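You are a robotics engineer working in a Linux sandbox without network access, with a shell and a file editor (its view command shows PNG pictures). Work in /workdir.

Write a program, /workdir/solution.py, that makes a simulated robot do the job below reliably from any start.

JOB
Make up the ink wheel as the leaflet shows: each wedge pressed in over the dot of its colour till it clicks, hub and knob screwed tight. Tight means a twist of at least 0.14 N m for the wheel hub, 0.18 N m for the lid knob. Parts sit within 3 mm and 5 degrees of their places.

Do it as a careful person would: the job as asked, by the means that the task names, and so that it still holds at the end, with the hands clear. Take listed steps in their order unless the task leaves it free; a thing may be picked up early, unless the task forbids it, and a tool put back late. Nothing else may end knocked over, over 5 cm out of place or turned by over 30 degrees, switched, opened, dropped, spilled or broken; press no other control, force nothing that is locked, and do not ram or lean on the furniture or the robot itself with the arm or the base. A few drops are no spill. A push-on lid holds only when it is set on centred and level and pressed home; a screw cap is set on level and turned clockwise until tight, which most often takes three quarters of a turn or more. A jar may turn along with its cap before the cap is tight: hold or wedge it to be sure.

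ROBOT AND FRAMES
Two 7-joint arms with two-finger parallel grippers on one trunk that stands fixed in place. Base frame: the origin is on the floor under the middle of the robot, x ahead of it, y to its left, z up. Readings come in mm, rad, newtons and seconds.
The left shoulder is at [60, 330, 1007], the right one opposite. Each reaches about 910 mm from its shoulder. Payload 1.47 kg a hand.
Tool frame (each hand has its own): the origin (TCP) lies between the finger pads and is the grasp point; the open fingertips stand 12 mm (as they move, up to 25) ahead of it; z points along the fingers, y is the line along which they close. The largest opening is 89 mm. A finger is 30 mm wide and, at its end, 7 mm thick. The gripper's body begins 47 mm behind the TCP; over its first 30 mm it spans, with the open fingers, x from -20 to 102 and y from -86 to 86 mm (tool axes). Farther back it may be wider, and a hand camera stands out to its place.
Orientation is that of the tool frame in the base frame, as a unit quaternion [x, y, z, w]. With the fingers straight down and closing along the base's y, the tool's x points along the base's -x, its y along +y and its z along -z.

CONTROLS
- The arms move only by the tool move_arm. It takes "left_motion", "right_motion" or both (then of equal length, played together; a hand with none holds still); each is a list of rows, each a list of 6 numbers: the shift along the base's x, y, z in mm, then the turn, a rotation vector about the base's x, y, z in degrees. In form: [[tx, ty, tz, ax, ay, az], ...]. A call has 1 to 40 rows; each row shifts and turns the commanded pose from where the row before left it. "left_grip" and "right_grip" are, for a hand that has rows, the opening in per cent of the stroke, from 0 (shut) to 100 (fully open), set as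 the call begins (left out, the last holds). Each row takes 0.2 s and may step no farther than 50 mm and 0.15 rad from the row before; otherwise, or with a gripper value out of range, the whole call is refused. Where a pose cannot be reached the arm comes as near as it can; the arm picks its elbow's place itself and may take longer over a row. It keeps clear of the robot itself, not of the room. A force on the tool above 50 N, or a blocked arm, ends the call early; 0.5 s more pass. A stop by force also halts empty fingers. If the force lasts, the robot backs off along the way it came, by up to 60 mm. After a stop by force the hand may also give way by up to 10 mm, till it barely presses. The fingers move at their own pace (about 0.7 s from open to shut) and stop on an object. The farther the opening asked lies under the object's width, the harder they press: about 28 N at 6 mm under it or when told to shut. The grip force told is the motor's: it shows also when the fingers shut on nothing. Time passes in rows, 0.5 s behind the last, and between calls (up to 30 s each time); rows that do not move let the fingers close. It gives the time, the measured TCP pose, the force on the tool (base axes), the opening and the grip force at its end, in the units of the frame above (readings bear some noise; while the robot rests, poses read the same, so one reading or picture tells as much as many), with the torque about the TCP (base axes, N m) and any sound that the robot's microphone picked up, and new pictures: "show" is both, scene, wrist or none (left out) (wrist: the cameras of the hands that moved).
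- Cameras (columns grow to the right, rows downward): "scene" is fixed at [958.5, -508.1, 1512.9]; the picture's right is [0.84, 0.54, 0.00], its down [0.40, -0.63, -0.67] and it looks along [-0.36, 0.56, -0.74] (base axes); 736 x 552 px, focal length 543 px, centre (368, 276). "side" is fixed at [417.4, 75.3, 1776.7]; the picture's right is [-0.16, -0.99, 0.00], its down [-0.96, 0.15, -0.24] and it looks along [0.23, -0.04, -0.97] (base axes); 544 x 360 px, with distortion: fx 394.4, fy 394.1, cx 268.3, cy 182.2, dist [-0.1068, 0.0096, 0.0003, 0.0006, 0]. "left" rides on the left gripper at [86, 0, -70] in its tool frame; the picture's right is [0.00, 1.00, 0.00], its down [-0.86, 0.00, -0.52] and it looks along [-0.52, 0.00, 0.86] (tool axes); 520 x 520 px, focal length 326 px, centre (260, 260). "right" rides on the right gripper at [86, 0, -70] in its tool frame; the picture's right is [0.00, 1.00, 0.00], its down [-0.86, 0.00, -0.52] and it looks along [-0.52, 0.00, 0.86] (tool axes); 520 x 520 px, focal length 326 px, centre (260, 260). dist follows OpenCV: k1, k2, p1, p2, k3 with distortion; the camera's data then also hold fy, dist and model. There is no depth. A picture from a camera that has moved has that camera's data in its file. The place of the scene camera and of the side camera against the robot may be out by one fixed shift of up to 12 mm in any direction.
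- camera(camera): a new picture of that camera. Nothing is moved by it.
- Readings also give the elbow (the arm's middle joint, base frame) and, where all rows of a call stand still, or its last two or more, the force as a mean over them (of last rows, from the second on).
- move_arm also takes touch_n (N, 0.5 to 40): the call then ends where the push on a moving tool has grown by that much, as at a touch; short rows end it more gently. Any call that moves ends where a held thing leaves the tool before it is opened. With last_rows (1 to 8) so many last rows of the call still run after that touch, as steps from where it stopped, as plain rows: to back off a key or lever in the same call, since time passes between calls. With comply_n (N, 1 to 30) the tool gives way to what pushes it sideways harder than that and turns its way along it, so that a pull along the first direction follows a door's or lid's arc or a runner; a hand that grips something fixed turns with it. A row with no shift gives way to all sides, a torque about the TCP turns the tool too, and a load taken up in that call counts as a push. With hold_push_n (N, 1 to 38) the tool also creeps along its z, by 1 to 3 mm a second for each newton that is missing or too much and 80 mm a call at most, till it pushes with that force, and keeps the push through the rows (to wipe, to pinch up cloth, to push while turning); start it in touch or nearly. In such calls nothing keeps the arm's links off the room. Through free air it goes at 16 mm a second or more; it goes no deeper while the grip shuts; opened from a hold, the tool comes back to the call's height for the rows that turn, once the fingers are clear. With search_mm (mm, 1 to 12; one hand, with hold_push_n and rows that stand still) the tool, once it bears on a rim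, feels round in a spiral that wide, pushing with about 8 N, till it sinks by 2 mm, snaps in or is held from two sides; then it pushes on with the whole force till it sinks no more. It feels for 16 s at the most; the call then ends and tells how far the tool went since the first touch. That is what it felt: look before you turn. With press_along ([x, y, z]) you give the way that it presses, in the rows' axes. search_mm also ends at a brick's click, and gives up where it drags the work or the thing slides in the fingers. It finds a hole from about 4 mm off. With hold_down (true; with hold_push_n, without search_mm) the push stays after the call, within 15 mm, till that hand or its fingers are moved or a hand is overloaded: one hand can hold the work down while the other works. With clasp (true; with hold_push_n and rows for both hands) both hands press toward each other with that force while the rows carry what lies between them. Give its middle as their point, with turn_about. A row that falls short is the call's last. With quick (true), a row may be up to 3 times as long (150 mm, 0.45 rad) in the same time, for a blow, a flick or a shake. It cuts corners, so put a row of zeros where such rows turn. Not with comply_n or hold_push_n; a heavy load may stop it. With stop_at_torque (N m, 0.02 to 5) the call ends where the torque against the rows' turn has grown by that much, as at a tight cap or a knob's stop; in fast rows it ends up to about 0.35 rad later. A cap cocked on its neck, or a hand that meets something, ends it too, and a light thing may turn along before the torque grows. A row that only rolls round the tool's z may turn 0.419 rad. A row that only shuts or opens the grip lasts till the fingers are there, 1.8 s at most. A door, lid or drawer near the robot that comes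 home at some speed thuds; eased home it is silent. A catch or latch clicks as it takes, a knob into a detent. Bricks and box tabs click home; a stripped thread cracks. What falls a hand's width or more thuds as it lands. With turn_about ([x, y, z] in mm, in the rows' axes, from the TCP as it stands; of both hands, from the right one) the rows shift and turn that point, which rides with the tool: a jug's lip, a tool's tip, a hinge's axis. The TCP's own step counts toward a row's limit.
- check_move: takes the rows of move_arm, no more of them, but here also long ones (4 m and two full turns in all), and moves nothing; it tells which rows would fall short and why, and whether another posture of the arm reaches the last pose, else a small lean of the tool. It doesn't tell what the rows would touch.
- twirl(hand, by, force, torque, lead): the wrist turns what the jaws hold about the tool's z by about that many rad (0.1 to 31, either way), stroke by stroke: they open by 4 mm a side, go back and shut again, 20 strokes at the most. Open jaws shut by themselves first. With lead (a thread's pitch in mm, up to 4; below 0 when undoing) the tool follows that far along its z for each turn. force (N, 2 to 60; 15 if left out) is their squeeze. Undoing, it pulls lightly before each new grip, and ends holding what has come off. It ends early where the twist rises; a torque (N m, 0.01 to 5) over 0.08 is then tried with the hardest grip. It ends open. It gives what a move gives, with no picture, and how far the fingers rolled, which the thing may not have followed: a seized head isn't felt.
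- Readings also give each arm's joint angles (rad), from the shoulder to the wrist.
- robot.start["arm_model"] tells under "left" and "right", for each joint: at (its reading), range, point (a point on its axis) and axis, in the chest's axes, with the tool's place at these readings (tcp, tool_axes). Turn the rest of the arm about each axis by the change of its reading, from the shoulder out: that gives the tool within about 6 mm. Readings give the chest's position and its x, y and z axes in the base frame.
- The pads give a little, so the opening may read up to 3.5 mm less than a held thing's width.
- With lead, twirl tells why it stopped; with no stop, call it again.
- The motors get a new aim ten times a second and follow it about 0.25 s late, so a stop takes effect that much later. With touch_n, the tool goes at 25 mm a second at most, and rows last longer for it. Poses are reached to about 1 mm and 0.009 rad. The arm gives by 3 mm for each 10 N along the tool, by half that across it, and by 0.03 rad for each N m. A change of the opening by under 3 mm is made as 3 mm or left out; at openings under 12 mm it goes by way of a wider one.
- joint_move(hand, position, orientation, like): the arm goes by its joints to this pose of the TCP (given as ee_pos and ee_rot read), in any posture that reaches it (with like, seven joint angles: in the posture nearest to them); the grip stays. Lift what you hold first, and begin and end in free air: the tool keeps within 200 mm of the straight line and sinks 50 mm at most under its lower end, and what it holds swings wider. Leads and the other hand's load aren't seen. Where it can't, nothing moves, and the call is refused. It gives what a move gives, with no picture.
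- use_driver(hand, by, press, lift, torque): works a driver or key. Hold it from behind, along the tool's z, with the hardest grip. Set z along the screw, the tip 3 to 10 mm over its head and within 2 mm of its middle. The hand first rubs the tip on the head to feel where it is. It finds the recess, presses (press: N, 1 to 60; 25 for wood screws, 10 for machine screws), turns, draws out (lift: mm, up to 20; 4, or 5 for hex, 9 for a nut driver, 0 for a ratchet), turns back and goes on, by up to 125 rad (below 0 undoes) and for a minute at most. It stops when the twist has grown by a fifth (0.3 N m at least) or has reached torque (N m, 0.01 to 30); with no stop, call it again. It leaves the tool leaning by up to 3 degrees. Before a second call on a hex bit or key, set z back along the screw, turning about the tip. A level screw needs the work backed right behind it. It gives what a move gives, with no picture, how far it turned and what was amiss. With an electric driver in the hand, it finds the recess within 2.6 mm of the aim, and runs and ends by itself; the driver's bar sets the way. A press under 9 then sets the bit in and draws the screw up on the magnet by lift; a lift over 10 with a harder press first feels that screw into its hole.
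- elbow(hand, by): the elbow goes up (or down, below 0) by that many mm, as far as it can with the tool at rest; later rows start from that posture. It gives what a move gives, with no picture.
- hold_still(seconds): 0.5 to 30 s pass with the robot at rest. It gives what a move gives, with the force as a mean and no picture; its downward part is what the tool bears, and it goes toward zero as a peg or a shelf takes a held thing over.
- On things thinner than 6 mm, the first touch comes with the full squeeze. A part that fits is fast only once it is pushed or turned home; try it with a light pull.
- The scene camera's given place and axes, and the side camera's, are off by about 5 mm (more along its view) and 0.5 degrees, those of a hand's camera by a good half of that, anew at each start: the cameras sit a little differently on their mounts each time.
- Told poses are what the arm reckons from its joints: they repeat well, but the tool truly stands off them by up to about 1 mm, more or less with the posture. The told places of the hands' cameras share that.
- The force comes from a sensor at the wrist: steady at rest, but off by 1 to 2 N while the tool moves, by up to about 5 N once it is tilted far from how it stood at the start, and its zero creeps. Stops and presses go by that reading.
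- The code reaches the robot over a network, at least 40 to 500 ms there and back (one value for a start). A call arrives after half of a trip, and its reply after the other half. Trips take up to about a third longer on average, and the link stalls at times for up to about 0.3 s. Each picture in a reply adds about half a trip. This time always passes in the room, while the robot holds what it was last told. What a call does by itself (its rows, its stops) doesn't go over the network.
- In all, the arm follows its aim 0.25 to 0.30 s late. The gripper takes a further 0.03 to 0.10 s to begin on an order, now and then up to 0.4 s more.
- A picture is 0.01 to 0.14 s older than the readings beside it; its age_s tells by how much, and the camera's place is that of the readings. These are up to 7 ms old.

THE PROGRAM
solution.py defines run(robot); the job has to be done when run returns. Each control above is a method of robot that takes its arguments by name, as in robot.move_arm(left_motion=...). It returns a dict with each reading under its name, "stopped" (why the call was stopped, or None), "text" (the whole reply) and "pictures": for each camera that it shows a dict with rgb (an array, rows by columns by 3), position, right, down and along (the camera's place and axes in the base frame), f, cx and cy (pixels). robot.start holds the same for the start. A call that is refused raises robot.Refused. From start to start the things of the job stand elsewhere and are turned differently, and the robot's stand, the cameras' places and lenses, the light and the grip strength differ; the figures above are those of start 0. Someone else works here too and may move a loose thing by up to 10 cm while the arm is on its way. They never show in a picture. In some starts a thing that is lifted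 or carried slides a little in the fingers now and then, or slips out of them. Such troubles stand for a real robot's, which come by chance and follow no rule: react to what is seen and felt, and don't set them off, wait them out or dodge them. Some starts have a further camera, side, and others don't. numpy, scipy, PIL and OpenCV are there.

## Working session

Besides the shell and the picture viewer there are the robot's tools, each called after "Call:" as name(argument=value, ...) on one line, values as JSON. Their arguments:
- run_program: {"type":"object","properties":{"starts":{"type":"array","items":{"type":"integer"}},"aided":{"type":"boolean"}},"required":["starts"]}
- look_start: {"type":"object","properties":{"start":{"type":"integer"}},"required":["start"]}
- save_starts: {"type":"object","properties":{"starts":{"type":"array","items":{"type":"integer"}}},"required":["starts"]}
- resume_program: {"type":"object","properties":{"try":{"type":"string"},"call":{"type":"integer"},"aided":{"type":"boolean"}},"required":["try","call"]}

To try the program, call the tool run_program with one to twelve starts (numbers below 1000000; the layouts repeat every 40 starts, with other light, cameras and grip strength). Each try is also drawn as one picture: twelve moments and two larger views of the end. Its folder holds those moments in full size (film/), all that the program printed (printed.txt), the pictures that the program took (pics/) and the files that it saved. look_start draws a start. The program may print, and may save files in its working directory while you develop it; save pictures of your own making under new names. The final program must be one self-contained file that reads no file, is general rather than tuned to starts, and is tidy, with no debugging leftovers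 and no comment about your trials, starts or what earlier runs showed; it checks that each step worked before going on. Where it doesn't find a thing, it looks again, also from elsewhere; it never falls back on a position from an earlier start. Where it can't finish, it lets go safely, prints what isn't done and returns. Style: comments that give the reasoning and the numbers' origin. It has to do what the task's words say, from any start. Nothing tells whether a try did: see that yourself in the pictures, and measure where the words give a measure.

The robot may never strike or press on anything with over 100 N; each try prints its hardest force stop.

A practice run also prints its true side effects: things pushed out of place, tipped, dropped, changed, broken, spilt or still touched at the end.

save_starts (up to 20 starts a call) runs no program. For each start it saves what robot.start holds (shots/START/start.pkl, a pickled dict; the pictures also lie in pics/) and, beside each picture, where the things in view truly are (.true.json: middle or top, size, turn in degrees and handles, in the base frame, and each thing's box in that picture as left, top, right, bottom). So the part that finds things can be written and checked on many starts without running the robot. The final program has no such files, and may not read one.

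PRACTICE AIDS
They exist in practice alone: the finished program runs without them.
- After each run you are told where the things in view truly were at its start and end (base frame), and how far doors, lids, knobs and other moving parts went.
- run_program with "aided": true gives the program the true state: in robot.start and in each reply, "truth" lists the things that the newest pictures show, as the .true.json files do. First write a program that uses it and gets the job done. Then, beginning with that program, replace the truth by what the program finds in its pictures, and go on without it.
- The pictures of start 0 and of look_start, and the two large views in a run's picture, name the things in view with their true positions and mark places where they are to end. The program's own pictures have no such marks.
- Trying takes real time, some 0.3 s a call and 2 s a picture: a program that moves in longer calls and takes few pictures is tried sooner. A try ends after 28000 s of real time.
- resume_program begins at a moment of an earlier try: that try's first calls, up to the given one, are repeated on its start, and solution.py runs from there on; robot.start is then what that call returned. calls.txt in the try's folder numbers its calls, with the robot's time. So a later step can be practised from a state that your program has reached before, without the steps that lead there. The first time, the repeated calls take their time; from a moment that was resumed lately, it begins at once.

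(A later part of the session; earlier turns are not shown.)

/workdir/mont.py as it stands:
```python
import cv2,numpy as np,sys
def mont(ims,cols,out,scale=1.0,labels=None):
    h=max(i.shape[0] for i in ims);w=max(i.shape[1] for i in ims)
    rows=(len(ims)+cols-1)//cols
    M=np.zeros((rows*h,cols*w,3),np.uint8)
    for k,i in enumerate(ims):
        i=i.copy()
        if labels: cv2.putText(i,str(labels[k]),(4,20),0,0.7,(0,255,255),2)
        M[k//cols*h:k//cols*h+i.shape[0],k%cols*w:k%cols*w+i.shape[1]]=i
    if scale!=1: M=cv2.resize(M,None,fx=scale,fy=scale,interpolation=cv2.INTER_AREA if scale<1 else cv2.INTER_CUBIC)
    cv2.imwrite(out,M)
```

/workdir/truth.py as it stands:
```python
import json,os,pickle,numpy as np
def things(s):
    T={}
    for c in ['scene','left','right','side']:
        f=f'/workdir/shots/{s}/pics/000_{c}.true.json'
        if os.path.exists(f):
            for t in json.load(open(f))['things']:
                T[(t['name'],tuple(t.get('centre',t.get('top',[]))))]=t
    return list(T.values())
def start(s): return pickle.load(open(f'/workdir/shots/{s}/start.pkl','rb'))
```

View /workdir/v/a.png

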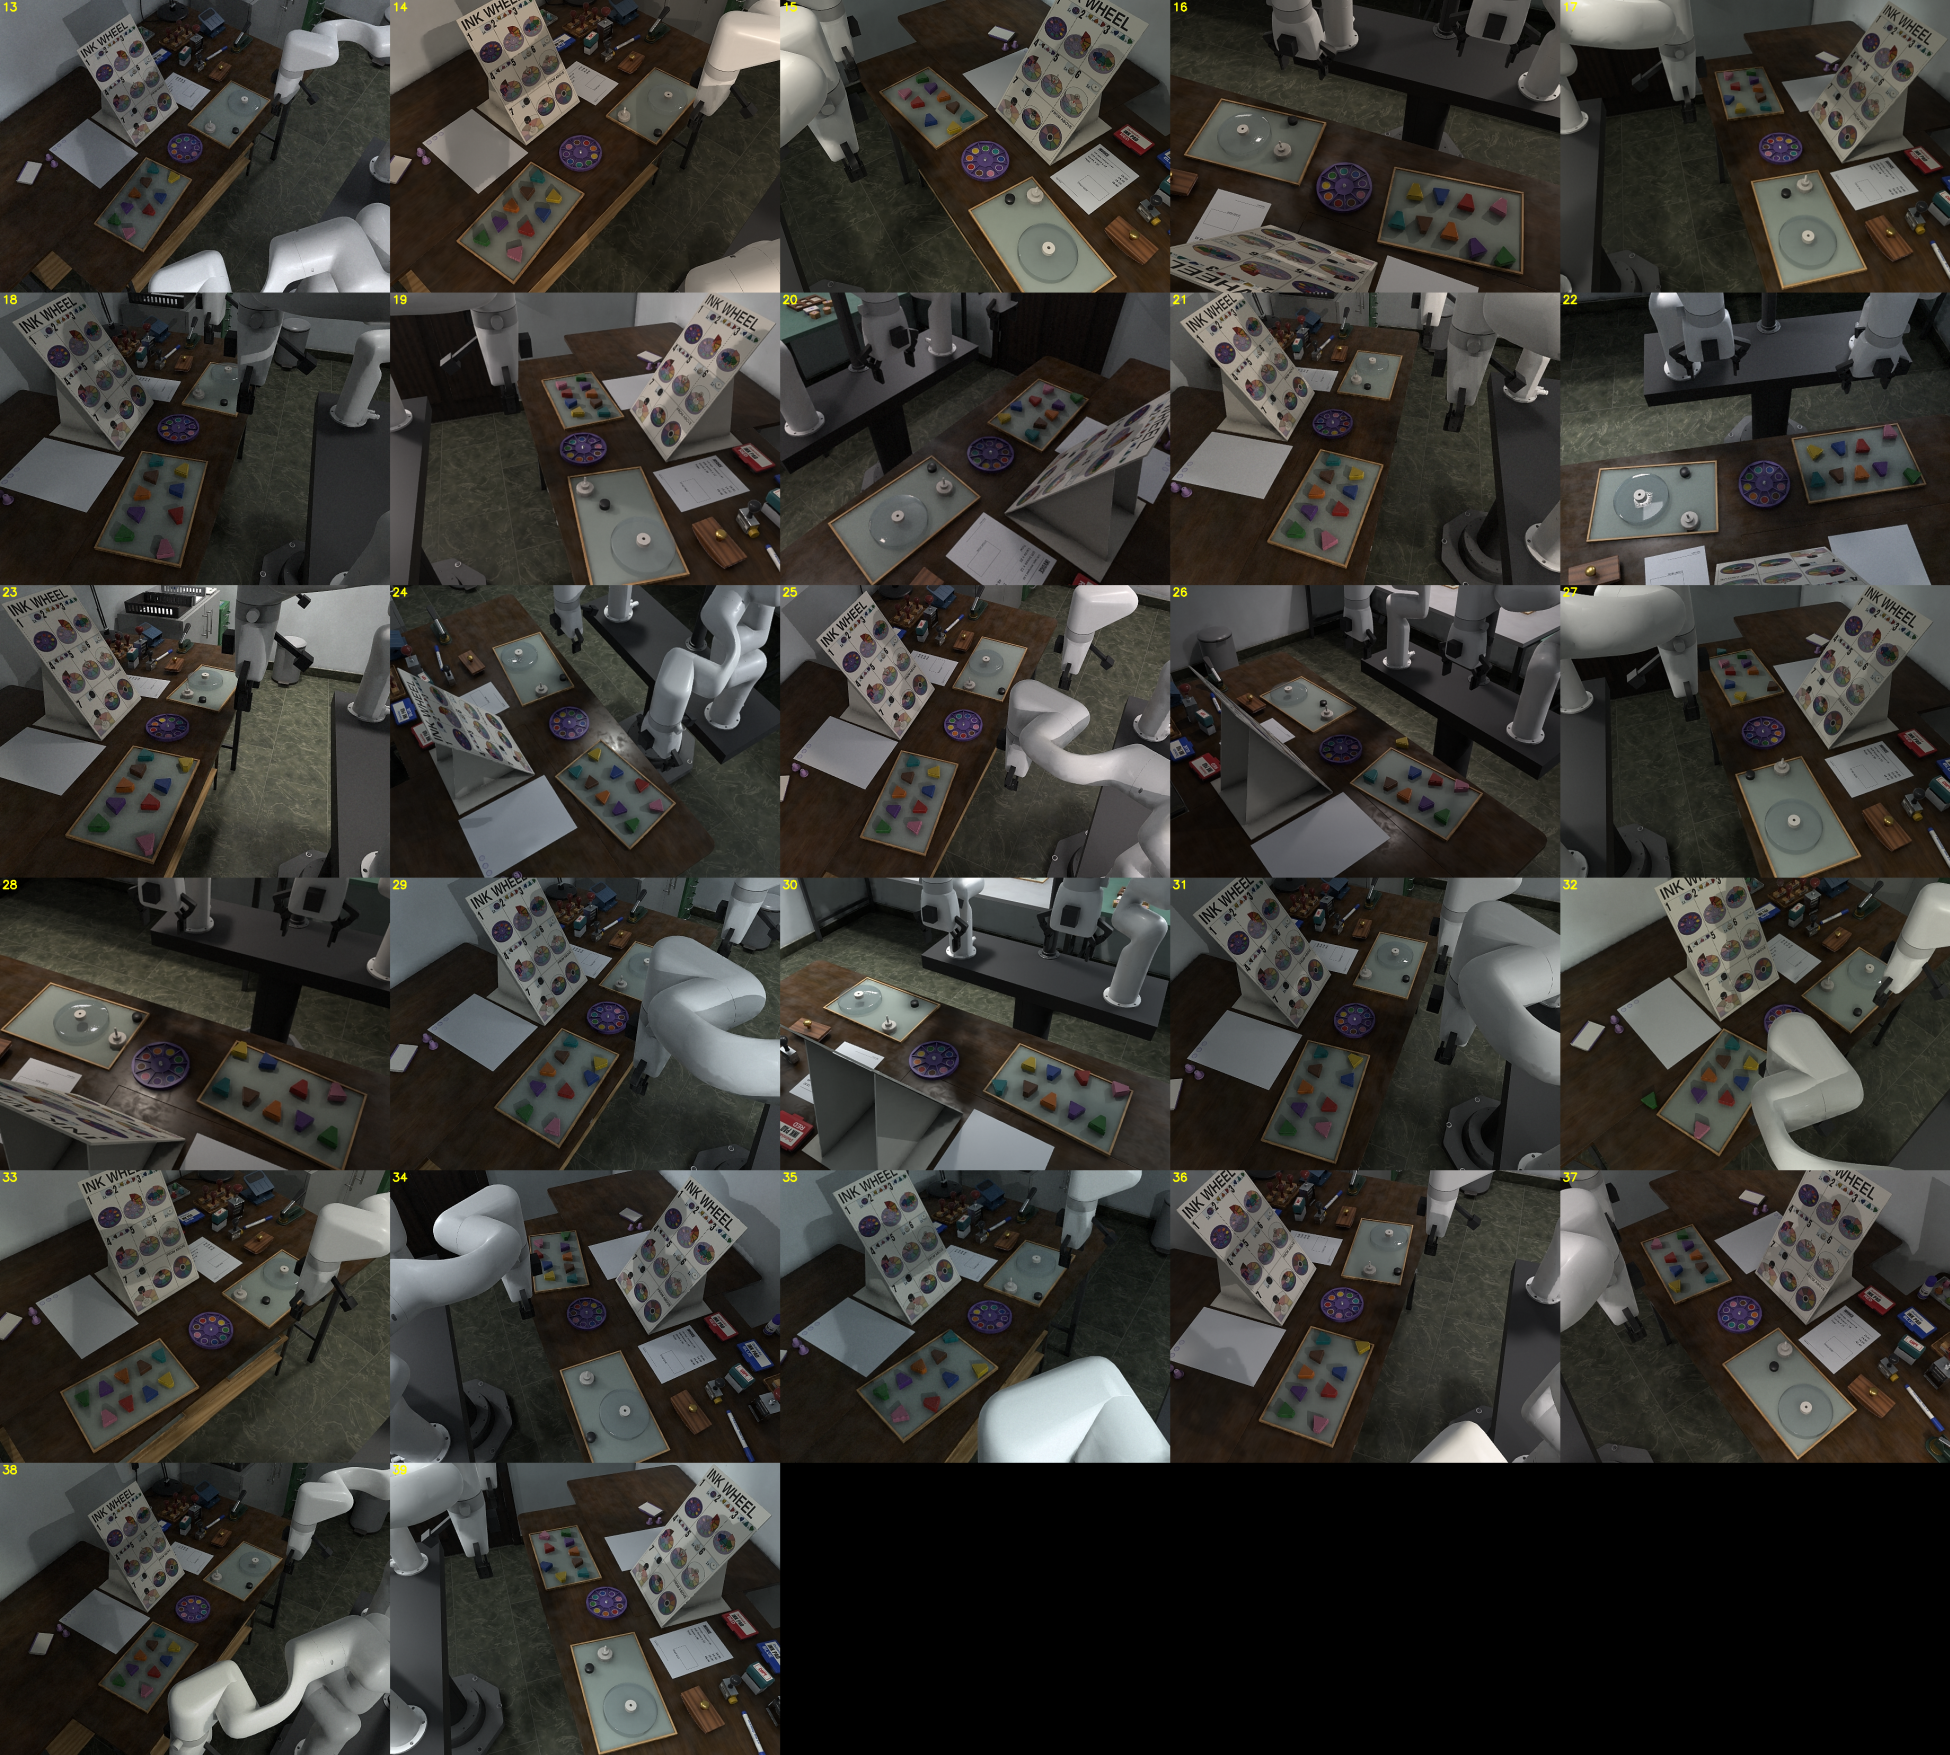

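```bash
cd /workdir; python3 -c "
from truth import *
print([t for t in things(12) if 'leaflet' in t['name']])
for s in [0,1,26,29,32]:
  print(s,[(t['centre'],t['size'],t['yaw'],t['tilt']) for t in things(s) if t['name']=='ink wedge'])
"
cat > base0.py <<'E'
import numpy as np, cv2, pickle
from scipy.spatial.transform import Rotation as Rot
DOWN=Rot.from_quat([0,1,0,0])
def ori(yaw=0,pitch=0):
    return Rot.from_euler('z',yaw,degrees=True)*Rot.from_euler('y',-pitch,degrees=True)*DOWN
class A:
    def __init__(s,robot):
        s.r=robot; s.last=robot.start
        s.p={h:np.array(robot.start[h+'_ee_pos'],float) for h in('left','right')}
        s.q={h:Rot.from_quat(robot.start[h+'_ee_rot']) for h in('left','right')}
    def go(s,h,p=None,q=None,step=40,**kw):
        p=s.p[h] if p is None else np.array(p,float); q=s.q[h] if q is None else q
        d=p-s.p[h]; rv=(q*s.q[h].inv()).as_rotvec()
        n=int(max(1,np.ceil(np.linalg.norm(d)/step),np.ceil(np.linalg.norm(rv)/0.14)))
        rows=[[*map(float,d/n),*map(float,np.degrees(rv/n))]]*n
        r=s.r.move_arm(**{h+'_motion':rows},**kw); s.last=r
        s.p[h]=p; s.q[h]=q
        if r['stopped']:
            print('STOP',r['stopped']); s.p[h]=np.array(r[h+'_ee_pos']); s.q[h]=Rot.from_quat(r[h+'_ee_rot'])
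        return r
E
cat base0.py > solution.py; cat >> solution.py <<'E'
def run(robot):
    a=A(robot)
    h='right'
    r=a.go(h,[680,10,1090],ori(0,28),show='wrist'); print(r['text'])
    a.go(h,[800,-50,1100],ori(0,28),show='wrist')
    a.go(h,[800,50,1100],ori(0,28),show='wrist')
    a.go(h,[760,50,1000],ori(0,28),show='wrist')
    a.go(h,[760,-50,1000],ori(0,28),show='wrist')
    a.go(h,[720,-50,910],ori(0,28),show='wrist')
    a.go(h,[720,50,910],ori(0,28),show='wrist')
    a.go(h,[660,12,860],ori(0,0),show='wrist')
    r=a.go(h,[690,12,810],ori(0,0),show='wrist'); print(r['text'])
    a.go(h,[690,12,850],ori(0,0))
    a.go(h,[680,-128,840],ori(0,0),show='wrist')
    a.go(h,[570,-128,810],ori(0,0),show='wrist')
    a.go(h,[630,-287,830],ori(0,0),show='wrist')
    a.go(h,[500,-287,950],ori(0,0),show='wrist')
    h='left'
    a.go(h,[620,270,900],ori(0,0),show='wrist')
    a.go(h,[634,237,810],ori(0,0),show='wrist')
    r=a.go(h,[720,237,810],ori(0,0),show='wrist')
    print(r.keys())
E
```

```text
[{'name': 'ink wheel leaflet', 'centre': [880.0, -45.0, 943.0], 'size': [270.0, 263.0, 387.0], 'yaw': -90.0, 'tilt': 0, 'foot_top_z': [750.0, 1137.0], 'box': [316, 112, 436, 232]}]
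0 [([637.0, 297.0, 765.0], [42.0, 38.0, 20.0], -93.0, 0), ([729.0, 266.0, 765.0], [46.0, 47.0, 20.0], -48.0, 0), ([608.0, 156.0, 765.0], [42.0, 41.0, 20.0], 117.0, 0), ([724.0, 387.0, 765.0], [47.0, 43.0, 20.0], 27.0, 0), ([730.0, 149.0, 765.0], [39.0, 45.0, 20.0], 72.0, 0), ([634.0, 237.0, 765.0], [39.0, 45.0, 20.0], -63.0, 0), ([714.0, 326.0, 765.0], [47.0, 43.0, 20.0], -33.0, 0), ([634.0, 364.0, 765.0], [42.0, 41.0, 20.0], 12.0, 0), ([717.0, 203.0, 765.0], [46.0, 47.0, 20.0], 57.0, 0)]
1 [([551.0, 262.0, 765.0], [42.0, 38.0, 20.0], -100.0, 0), ([638.0, 221.0, 765.0], [46.0, 47.0, 20.0], -55.0, 0), ([541.0, 137.0, 765.0], [42.0, 41.0, 20.0], -10.0, 0), ([648.0, 341.0, 765.0], [47.0, 43.0, 20.0], 20.0, 0), ([626.0, 104.0, 765.0], [39.0, 45.0, 20.0], 65.0, 0), ([541.0, 203.0, 765.0], [39.0, 45.0, 20.0], -70.0, 0), ([630.0, 282.0, 765.0], [47.0, 43.0, 20.0], -40.0, 0), ([555.0, 328.0, 765.0], [42.0, 41.0, 20.0], 5.0, 0), ([619.0, 159.0, 765.0], [46.0, 47.0, 20.0], 50.0, 0)]
26 [([489.0, 307.0, 765.0], [42.0, 38.0, 20.0], -156.0, 0), ([604.0, 290.0, 765.0], [46.0, 47.0, 20.0], -38.0, 0), ([441.0, 108.0, 760.0], [42.0, 41.0, 20.0], 132.0, 0), ([578.0, 408.0, 765.0], [47.0, 43.0, 20.0], 37.0, 0), ([626.0, 175.0, 765.0], [39.0, 45.0, 20.0], 82.0, 0), ([516.0, 245.0, 765.0], [39.0, 45.0, 20.0], -53.0, 0), ([579.0, 346.0, 765.0], [47.0, 43.0, 20.0], -23.0, 0), ([449.0, 368.0, 765.0], [42.0, 41.0, 20.0], 135.0, 0), ([604.0, 226.0, 765.0], [46.0, 47.0, 20.0], 67.0, 0)]
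29 [([644.0, 308.0, 765.0], [42.0, 38.0, 20.0], -93.0, 0), ([737.0, 279.0, 765.0], [46.0, 47.0, 20.0], -48.0, 0), ([618.0, 179.0, 765.0], [42.0, 41.0, 20.0], 28.0, 0), ([706.0, 421.0, 765.0], [47.0, 43.0, 20.0], 115.0, 0), ([739.0, 162.0, 765.0], [39.0, 45.0, 20.0], 72.0, 0), ([617.0, 240.0, 765.0], [39.0, 45.0, 20.0], -89.0, 0), ([721.0, 339.0, 765.0], [47.0, 43.0, 20.0], -33.0, 0), ([618.0, 409.0, 765.0], [42.0, 41.0, 20.0], -65.0, 0), ([726.0, 216.0, 765.0], [46.0, 47.0, 20.0], 57.0, 0)]
32 [([574.0, 246.0, 765.0], [42.0, 38.0, 20.0], -79.0, 0), ([671.0, 239.0, 765.0], [46.0, 47.0, 20.0], -34.0, 0), ([610.0, 126.0, 765.0], [42.0, 41.0, 20.0], 11.0, 0), ([724.0, 404.0, 760.0], [47.0, 43.0, 20.0], 24.0, 0), ([701.0, 125.0, 765.0], [39.0, 45.0, 20.0], 86.0, 0), ([586.0, 188.0, 765.0], [39.0, 45.0, 20.0], -49.0, 0), ([641.0, 293.0, 765.0], [47.0, 43.0, 20.0], -19.0, 0), ([556.0, 355.0, 765.0], [42.0, 41.0, 20.0], 124.0, 0), ([675.0, 175.0, 765.0], [46.0, 47.0, 20.0], 71.0, 0)]
```

Call:
run_program(starts=[0], aided=true)

```text
start 0: the program ran to its end; ended at 31 s after 17 calls; force stops 0; side effects: none; picture: runs/003_start0/film.png
truly, at the start (base frame, mm): round pad holder middle [698.0, 12.0, 759.0], turned -85.0 degrees; ink wedge middle [637.0, 297.0, 765.0], turned -93.0 degrees; ink wedge middle [729.0, 266.0, 765.0], turned -48.0 degrees; ink wedge middle [608.0, 156.0, 765.0], turned 117.0 degrees; ink wedge middle [724.0, 387.0, 765.0], turned 27.0 degrees; ink wedge middle [730.0, 149.0, 765.0], turned 72.0 degrees; ink wedge middle [634.0, 237.0, 765.0], turned -63.0 degrees; ink wedge middle [714.0, 326.0, 765.0], turned -33.0 degrees; ink wedge middle [634.0, 364.0, 765.0], turned 12.0 degrees; ink wedge middle [717.0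, 203.0, 765.0], turned 57.0 degrees; wheel lid middle [635.0, -287.0, 773.0], turned -86.0 degrees; wheel hub middle [681.0, -128.0, 781.0], turned 154.0 degrees; lid knob middle [568.0, -126.0, 764.0], turned 79.0 degrees; lid tray middle [634.0, -261.0, 755.0], turned -86.0 degrees; ink wedge tray middle [680.0, 270.0, 755.0], turned -88.0 degrees
truly, at the end (base frame, mm): round pad holder middle [698.0, 12.0, 759.0], turned -85.0 degrees; ink wedge middle [637.0, 297.0, 765.0], turned -93.0 degrees; ink wedge middle [729.0, 266.0, 765.0], turned -48.0 degrees; ink wedge middle [608.0, 156.0, 765.0], turned 117.0 degrees; ink wedge middle [724.0, 387.0, 765.0], turned 27.0 degrees; ink wedge middle [730.0, 149.0, 765.0], turned 72.0 degrees; ink wedge middle [634.0, 237.0, 765.0], turned -63.0 degrees; ink wedge middle [714.0, 326.0, 765.0], turned -33.0 degrees; ink wedge middle [634.0, 364.0, 765.0], turned 12.0 degrees; ink wedge middle [717.0, 203.0, 765.0], turned 57.0 degrees; wheel lid middle [635.0, -287.0, 773.0], turned -86.0 degrees; wheel hub middle [681.0, -128.0, 781.0], turned 154.0 degrees; lid knob middle [568.0, -126.0, 764.0], turned 79.0 degrees; ink wedge tray middle [680.0, 270.0, 755.0], turned -88.0 degrees; stamped sheet middle [972.0, 259.0, 750.0], its own corners [[824.0, 365.0, 750.0], [823.0, 155.0, 750.0], [1120.0, 154.0, 750.0], [1121.0, 364.0, 750.0]], 100% lying open; lid tray middle [634.0, -261.0, 755.0], turned -86.0 degrees
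clock: 2.5
left_ee_pos: [408.2, 218.3, 1078.0]
left_ee_rot: [0.0, 1.0, -0.001, 0.001]
left_contact_force: [0.0, 0.1, 0.0]
left_torque: [-0.01, -0.01, 0.0]
left_finger_gap: 88.9
left_grip_force: 0.0
left_joint angles: [0.644, -0.401, -0.267, 2.101, -0.103, 1.426, -2.73]
left_elbow: [14.2, 382.0, 1297.0]
right_ee_pos: [680.1, 10.2, 1088.8]
right_ee_rot: [0.0, 0.971, -0.003, 0.24]
right_contact_force: [0.0, -0.2, -0.2]
right_torque: [0.03, -0.01, 0.02]
right_finger_gap: 88.9
right_grip_force: 0.2
right_joint angles: [1.105, 0.661, -0.874, 1.145, 0.312, 1.084, -2.763]
right_elbow: [188.7, -163.0, 1217.0]
right joints allow a turn about the tool's z of: [6.109, -0.349]
chest position: [-0.0, 0.1, 1007.0]
chest axes: [[1.0, 0.0001, 0.0], [-0.0001, 1.0, 0.0], [0.0, 0.0, 1.0]]
clock: 16.8
left_ee_pos: [408.0, 218.3, 1077.9]
left_ee_rot: [0.001, 1.0, -0.001, 0.001]
left_contact_force: [-0.2, 0.0, 0.1]
left_torque: [0.0, -0.02, 0.0]
left_finger_gap: 88.9
left_grip_force: 0.0
left_joint angles: [0.644, -0.401, -0.267, 2.101, -0.103, 1.426, -2.73]
left_elbow: [14.2, 382.0, 1297.0]
right_ee_pos: [648.3, -65.4, 805.6]
right_ee_rot: [0.0, 1.0, 0.002, 0.0]
right_contact_force: [0.1, -0.1, 0.0]
right_torque: [-0.01, 0.01, 0.0]
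right_finger_gap: 88.9
right_grip_force: 0.2
right_joint angles: [0.654, 0.799, -0.326, 1.389, 0.281, 0.997, -2.875]
right_elbow: [263.8, -194.1, 1175.8]
right joints allow a turn about the tool's z of: [6.283, -0.698]
chest position: [-0.1, 0.1, 1007.0]
chest axes: [[1.0, 0.0, 0.0], [0.0, 1.0, 0.0], [0.0, 0.0, 1.0]]
dict_keys(['stopped', 'text', 'clock', 'left_ee_pos', 'left_ee_rot', 'left_contact_force', 'left_torque', 'left_finger_gap', 'left_grip_force', 'left_joint angles', 'left_elbow', 'right_ee_pos', 'right_ee_rot', 'right_contact_force', 'right_torque', 'right_finger_gap', 'right_grip_force', 'right_joint angles', 'right_elbow', "left joints allow a turn about the tool's z of", 'chest position', 'chest axes', 'truth', 'pictures'])
```

```bash
cd /workdir; ls runs/003_start0 runs/003_start0/pics; cat runs/003_start0/calls.txt; for f in runs/003_start0/pics/*right.json; do echo $f; cat $f; echo; done; python3 -c "
from mont import *
import glob
fs=sorted(glob.glob('runs/003_start0/pics/*.png'))
fs=[f for f in fs if '000_' not in f]
print(fs)
mont([cv2.imread(f) for f in fs],4,'v/a.png',0.95,[f.split('/')[-1] for f in fs])"
```

```text
runs/003_start0:
calls.txt
film
film.png
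pics
printed.txt
solution.py

runs/003_start0/pics:
000_left.json
000_left.png
000_right.json
000_right.png
000_scene.json
000_scene.png
000_side.json
000_side.png
001_right.json
001_right.png
002_right.json
002_right.png
003_right.json
003_right.png
004_right.json
004_right.png
006_right.json
006_right.png
007_right.json
007_right.png
008_right.json
008_right.png
010_right.json
010_right.png
011_right.json
011_right.png
013_right.json
013_right.png
015_right.json
015_right.png
016_right.json
016_right.png
017_right.json
017_right.png
019_left.json
019_left.png
020_left.json
020_left.png
021_left.json
021_left.png
1 2.5 s move_arm
2 3.9 s move_arm
3 4.8 s move_arm
4 6.5 s move_arm
5 8.7 s move_arm
6 10.9 s move_arm
7 13.1 s move_arm
8 15.5 s move_arm
9 16.8 s move_arm
10 17.9 s move_arm
11 19.4 s move_arm
12 20.8 s move_arm
13 22.7 s move_arm
14 24.6 s move_arm
15 27.8 s move_arm
16 29.4 s move_arm
17 30.7 s move_arm
runs/003_start0/pics/000_right.json
{"position": [351.3, -151.9, 1113.5], "right": [0.0002, 1.0, 0.0], "down": [0.8564, -0.0001, 0.5162], "along": [0.5162, -0.0001, -0.8564], "f": 326.2, "cx": 260.0, "cy": 260.0, "age_s": 0.046}
runs/003_start0/pics/001_right.json
{"position": [571.9, 9.8, 1110.2], "right": [0.0012, 1.0, -0.0049], "down": [0.5166, 0.0036, 0.8563], "along": [0.8563, -0.0036, -0.5166], "f": 326.2, "cx": 260.0, "cy": 260.0, "age_s": 0.033}
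runs/003_start0/pics/002_right.json
{"position": [650.6, -30.4, 1117.4], "right": [-0.0039, 1.0, 0.0015], "down": [0.5134, 0.0007, 0.8582], "along": [0.8582, 0.0041, -0.5134], "f": 326.2, "cx": 260.0, "cy": 260.0, "age_s": 0.039}
runs/003_start0/pics/003_right.json
{"position": [650.0, -28.6, 1116.9], "right": [-0.0022, 1.0, 0.0014], "down": [0.5129, -0.0, 0.8585], "along": [0.8585, 0.0027, -0.5129], "f": 326.2, "cx": 260.0, "cy": 260.0, "age_s": 0.04}
runs/003_start0/pics/004_right.json
{"position": [610.1, -28.3, 1017.0], "right": [-0.0029, 1.0, 0.0006], "down": [0.5142, 0.001, 0.8577], "along": [0.8577, 0.0028, -0.5142], "f": 326.2, "cx": 260.0, "cy": 260.0, "age_s": 0.036}
runs/003_start0/pics/006_right.json
{"position": [610.4, -126.9, 1016.7], "right": [-0.0023, 1.0, -0.0001], "down": [0.5152, 0.0013, 0.857], "along": [0.857, 0.0019, -0.5152], "f": 326.2, "cx": 260.0, "cy": 260.0, "age_s": 0.054}
runs/003_start0/pics/007_right.json
{"position": [570.7, -128.0, 927.1], "right": [-0.0023, 1.0, 0.0001], "down": [0.5149, 0.0012, 0.8573], "along": [0.8573, 0.0021, -0.5149], "f": 326.2, "cx": 260.0, "cy": 260.0, "age_s": 0.028}
runs/003_start0/pics/008_right.json
{"position": [570.5, -29.5, 927.0], "right": [-0.0023, 1.0, 0.0], "down": [0.5144, 0.001, 0.8575], "along": [0.8575, 0.002, -0.5144], "f": 326.2, "cx": 260.0, "cy": 260.0, "age_s": 0.046}
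runs/003_start0/pics/010_right.json
{"position": [533.0, -66.4, 925.7], "right": [-0.0006, 1.0, 0.0039], "down": [0.8554, -0.0015, 0.5178], "along": [0.5178, 0.0035, -0.8554], "f": 326.2, "cx": 260.0, "cy": 260.0, "age_s": 0.043}
runs/003_start0/pics/011_right.json
{"position": [562.3, -66.2, 875.3], "right": [-0.0008, 1.0, 0.0038], "down": [0.856, -0.0013, 0.5171], "along": [0.5171, 0.0037, -0.856], "f": 326.2, "cx": 260.0, "cy": 260.0, "age_s": 0.027}
runs/003_start0/pics/013_right.json
{"position": [552.7, -204.9, 905.3], "right": [-0.0038, 1.0, 0.0055], "down": [0.8558, 0.0004, 0.5173], "along": [0.5173, 0.0067, -0.8558], "f": 326.2, "cx": 260.0, "cy": 260.0, "age_s": 0.027}
runs/003_start0/pics/015_right.json
{"position": [442.4, -206.7, 875.6], "right": [-0.0004, 1.0, 0.0047], "down": [0.8542, -0.002, 0.52], "along": [0.52, 0.0042, -0.8542], "f": 326.2, "cx": 260.0, "cy": 260.0, "age_s": 0.027}
runs/003_start0/pics/016_right.json
{"position": [503.1, -365.7, 895.6], "right": [-0.0006, 1.0, 0.0051], "down": [0.8559, -0.0021, 0.5171], "along": [0.5171, 0.0048, -0.8559], "f": 326.2, "cx": 260.0, "cy": 260.0, "age_s": 0.042}
runs/003_start0/pics/017_right.json
{"position": [372.8, -365.1, 1014.2], "right": [-0.0025, 1.0, 0.0033], "down": [0.8532, 0.0004, 0.5216], "along": [0.5216, 0.0041, -0.8532], "f": 326.2, "cx": 260.0, "cy": 260.0, "age_s": 0.023}
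['runs/003_start0/pics/001_right.png', 'runs/003_start0/pics/002_right.png', 'runs/003_start0/pics/003_right.png', 'runs/003_start0/pics/004_right.png', 'runs/003_start0/pics/006_right.png', 'runs/003_start0/pics/007_right.png', 'runs/003_start0/pics/008_right.png', 'runs/003_start0/pics/010_right.png', 'runs/003_start0/pics/011_right.png', 'runs/003_start0/pics/013_right.png', 'runs/003_start0/pics/015_right.png', 'runs/003_start0/pics/016_right.png', 'runs/003_start0/pics/017_right.png', 'runs/003_start0/pics/019_left.png', 'runs/003_start0/pics/020_left.png', 'runs/003_start0/pics/021_left.png']
```

View /workdir/v/a.png

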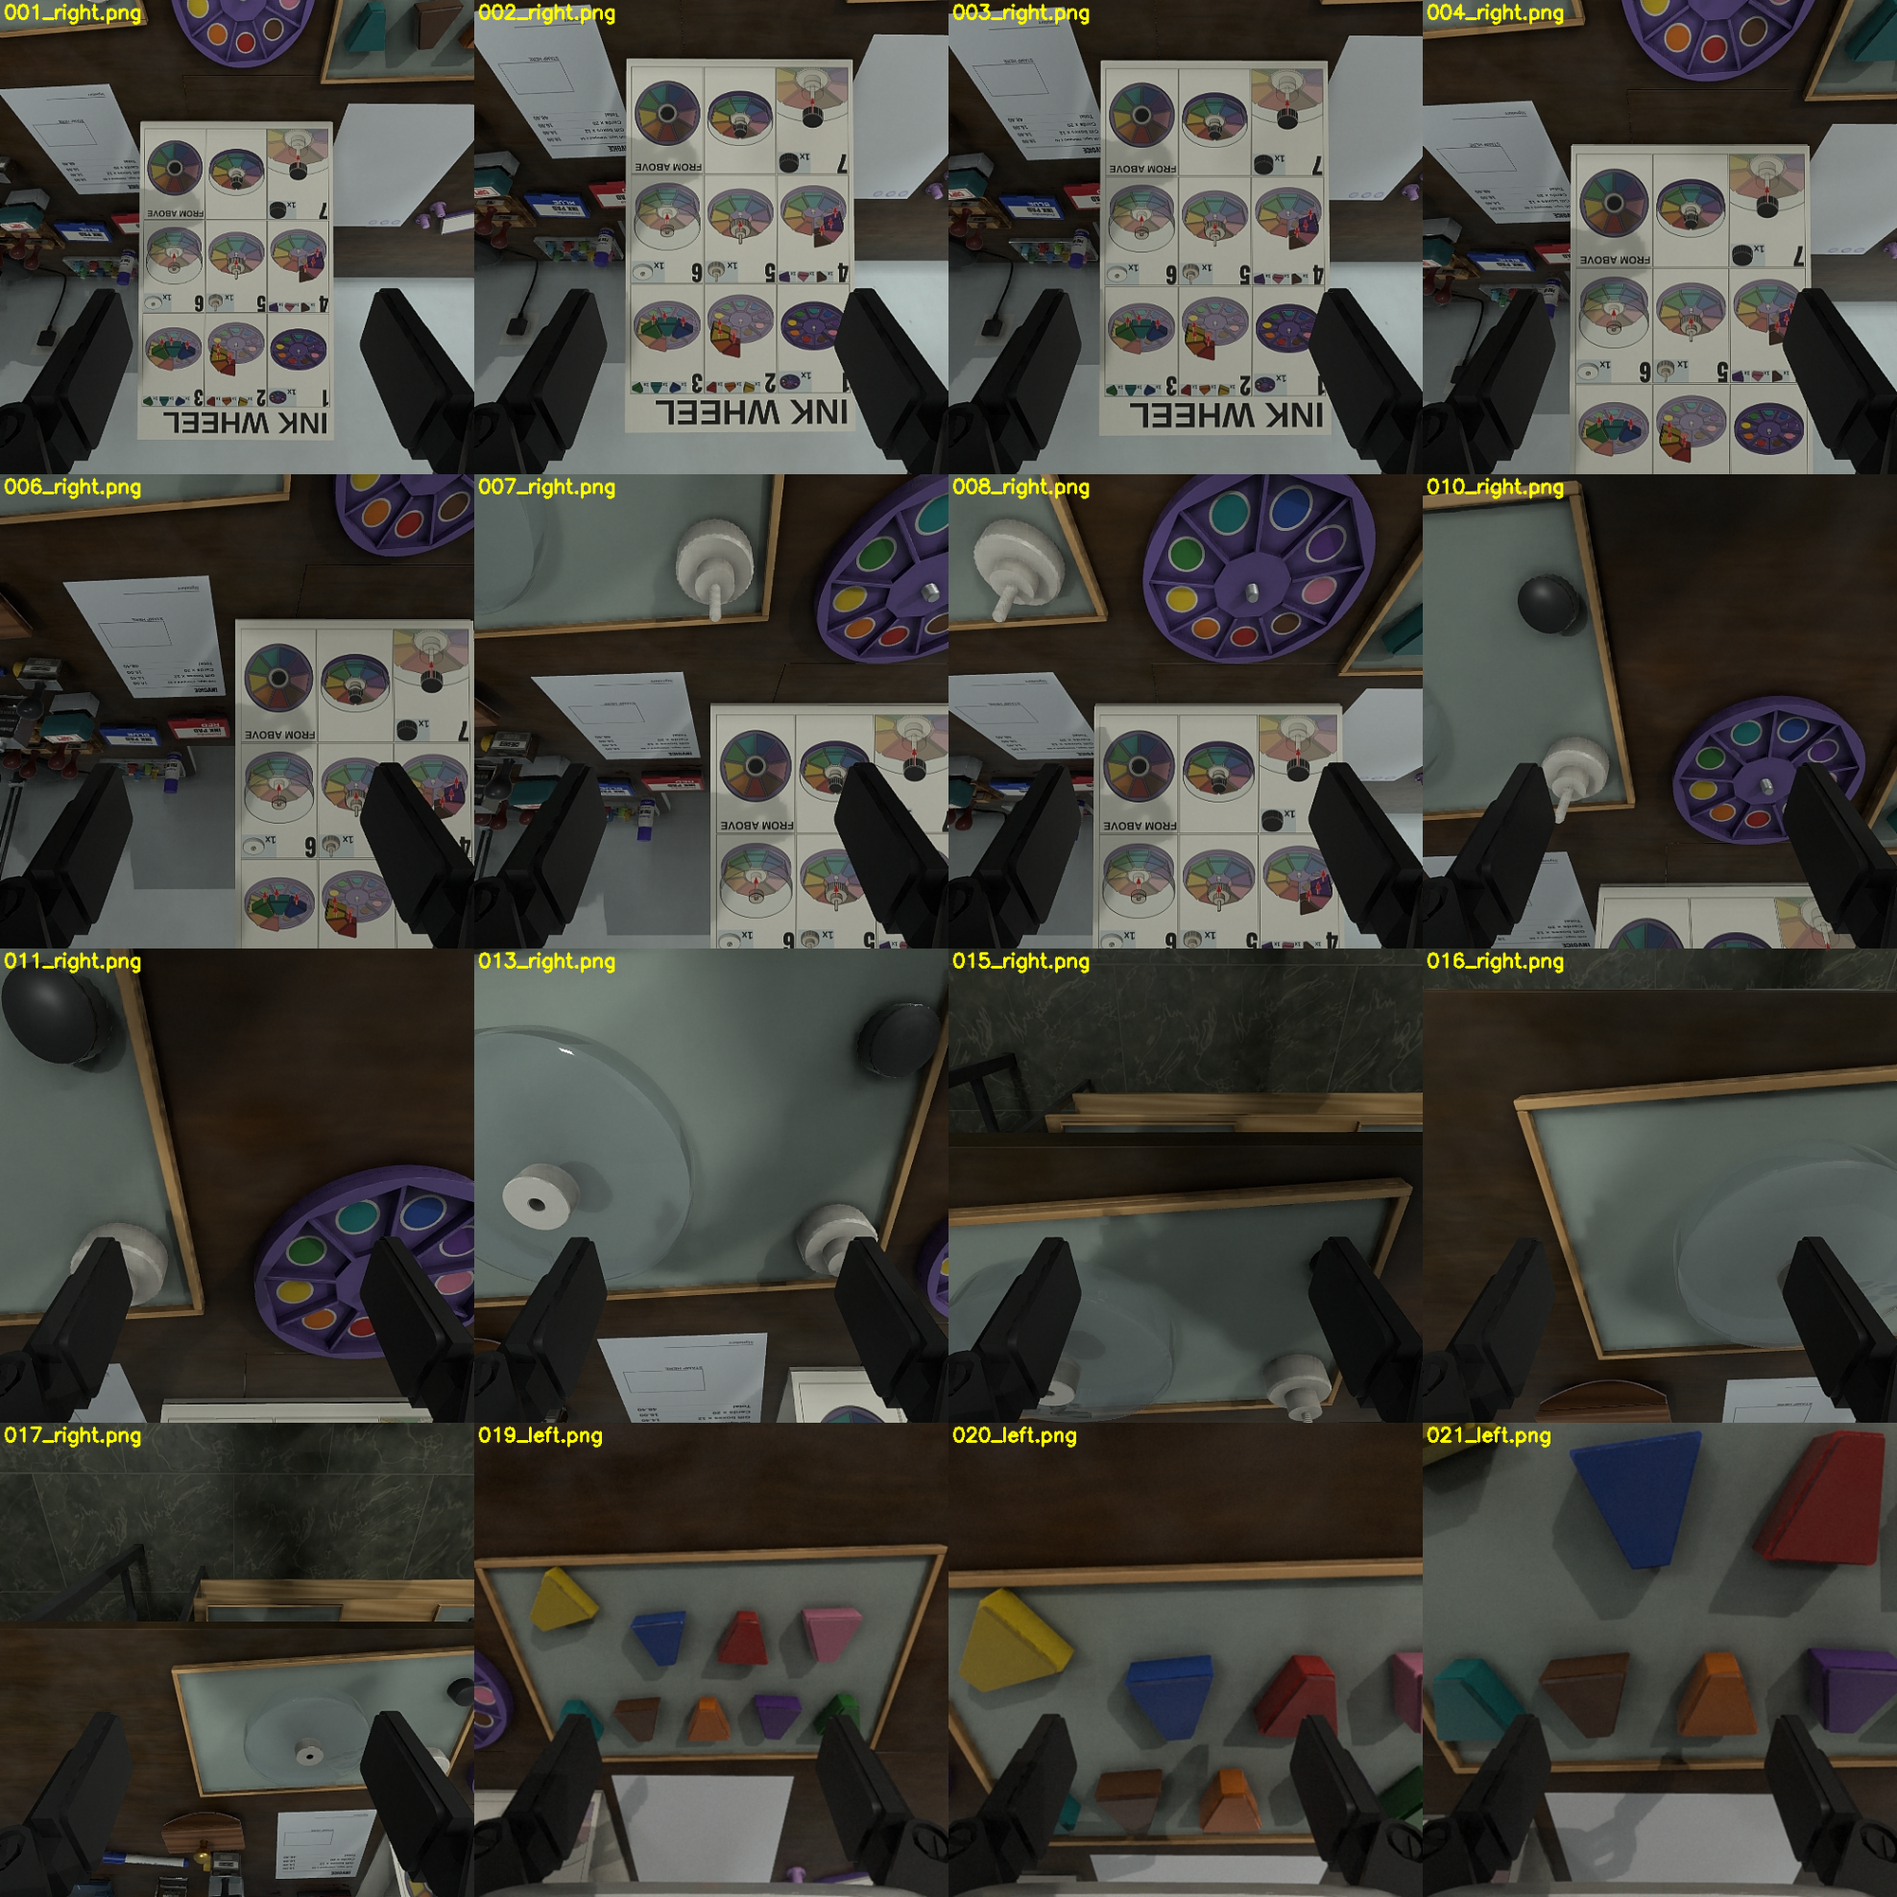

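```bash
cd /workdir; python3 -c "
import cv2
a=cv2.imread('runs/003_start0/pics/003_right.png')[50:490,150:440][::-1,::-1]
cv2.imwrite('v/a.png',cv2.resize(a,None,fx=4,fy=4,interpolation=cv2.INTER_CUBIC))
a=cv2.imread('runs/003_start0/pics/008_right.png')[0:260,0:520]
cv2.imwrite('v/b.png',cv2.resize(cv2.convertScaleAbs(a,alpha=1.7),None,fx=3.5,fy=3.5,interpolation=cv2.INTER_CUBIC))
"; cat runs/003_start0/printed.txt | tail -5
```

```text
right_elbow: [263.8, -194.1, 1175.8]
right joints allow a turn about the tool's z of: [6.283, -0.698]
chest position: [-0.1, 0.1, 1007.0]
chest axes: [[1.0, 0.0, 0.0], [0.0, 1.0, 0.0], [0.0, 0.0, 1.0]]
dict_keys(['stopped', 'text', 'clock', 'left_ee_pos', 'left_ee_rot', 'left_contact_force', 'left_torque', 'left_finger_gap', 'left_grip_force', 'left_joint angles', 'left_elbow', 'right_ee_pos', 'right_ee_rot', 'right_contact_force', 'right_torque', 'right_finger_gap', 'right_grip_force', 'right_joint angles', 'right_elbow', "left joints allow a turn about the tool's z of", 'chest position', 'chest axes', 'truth', 'pictures'])
```

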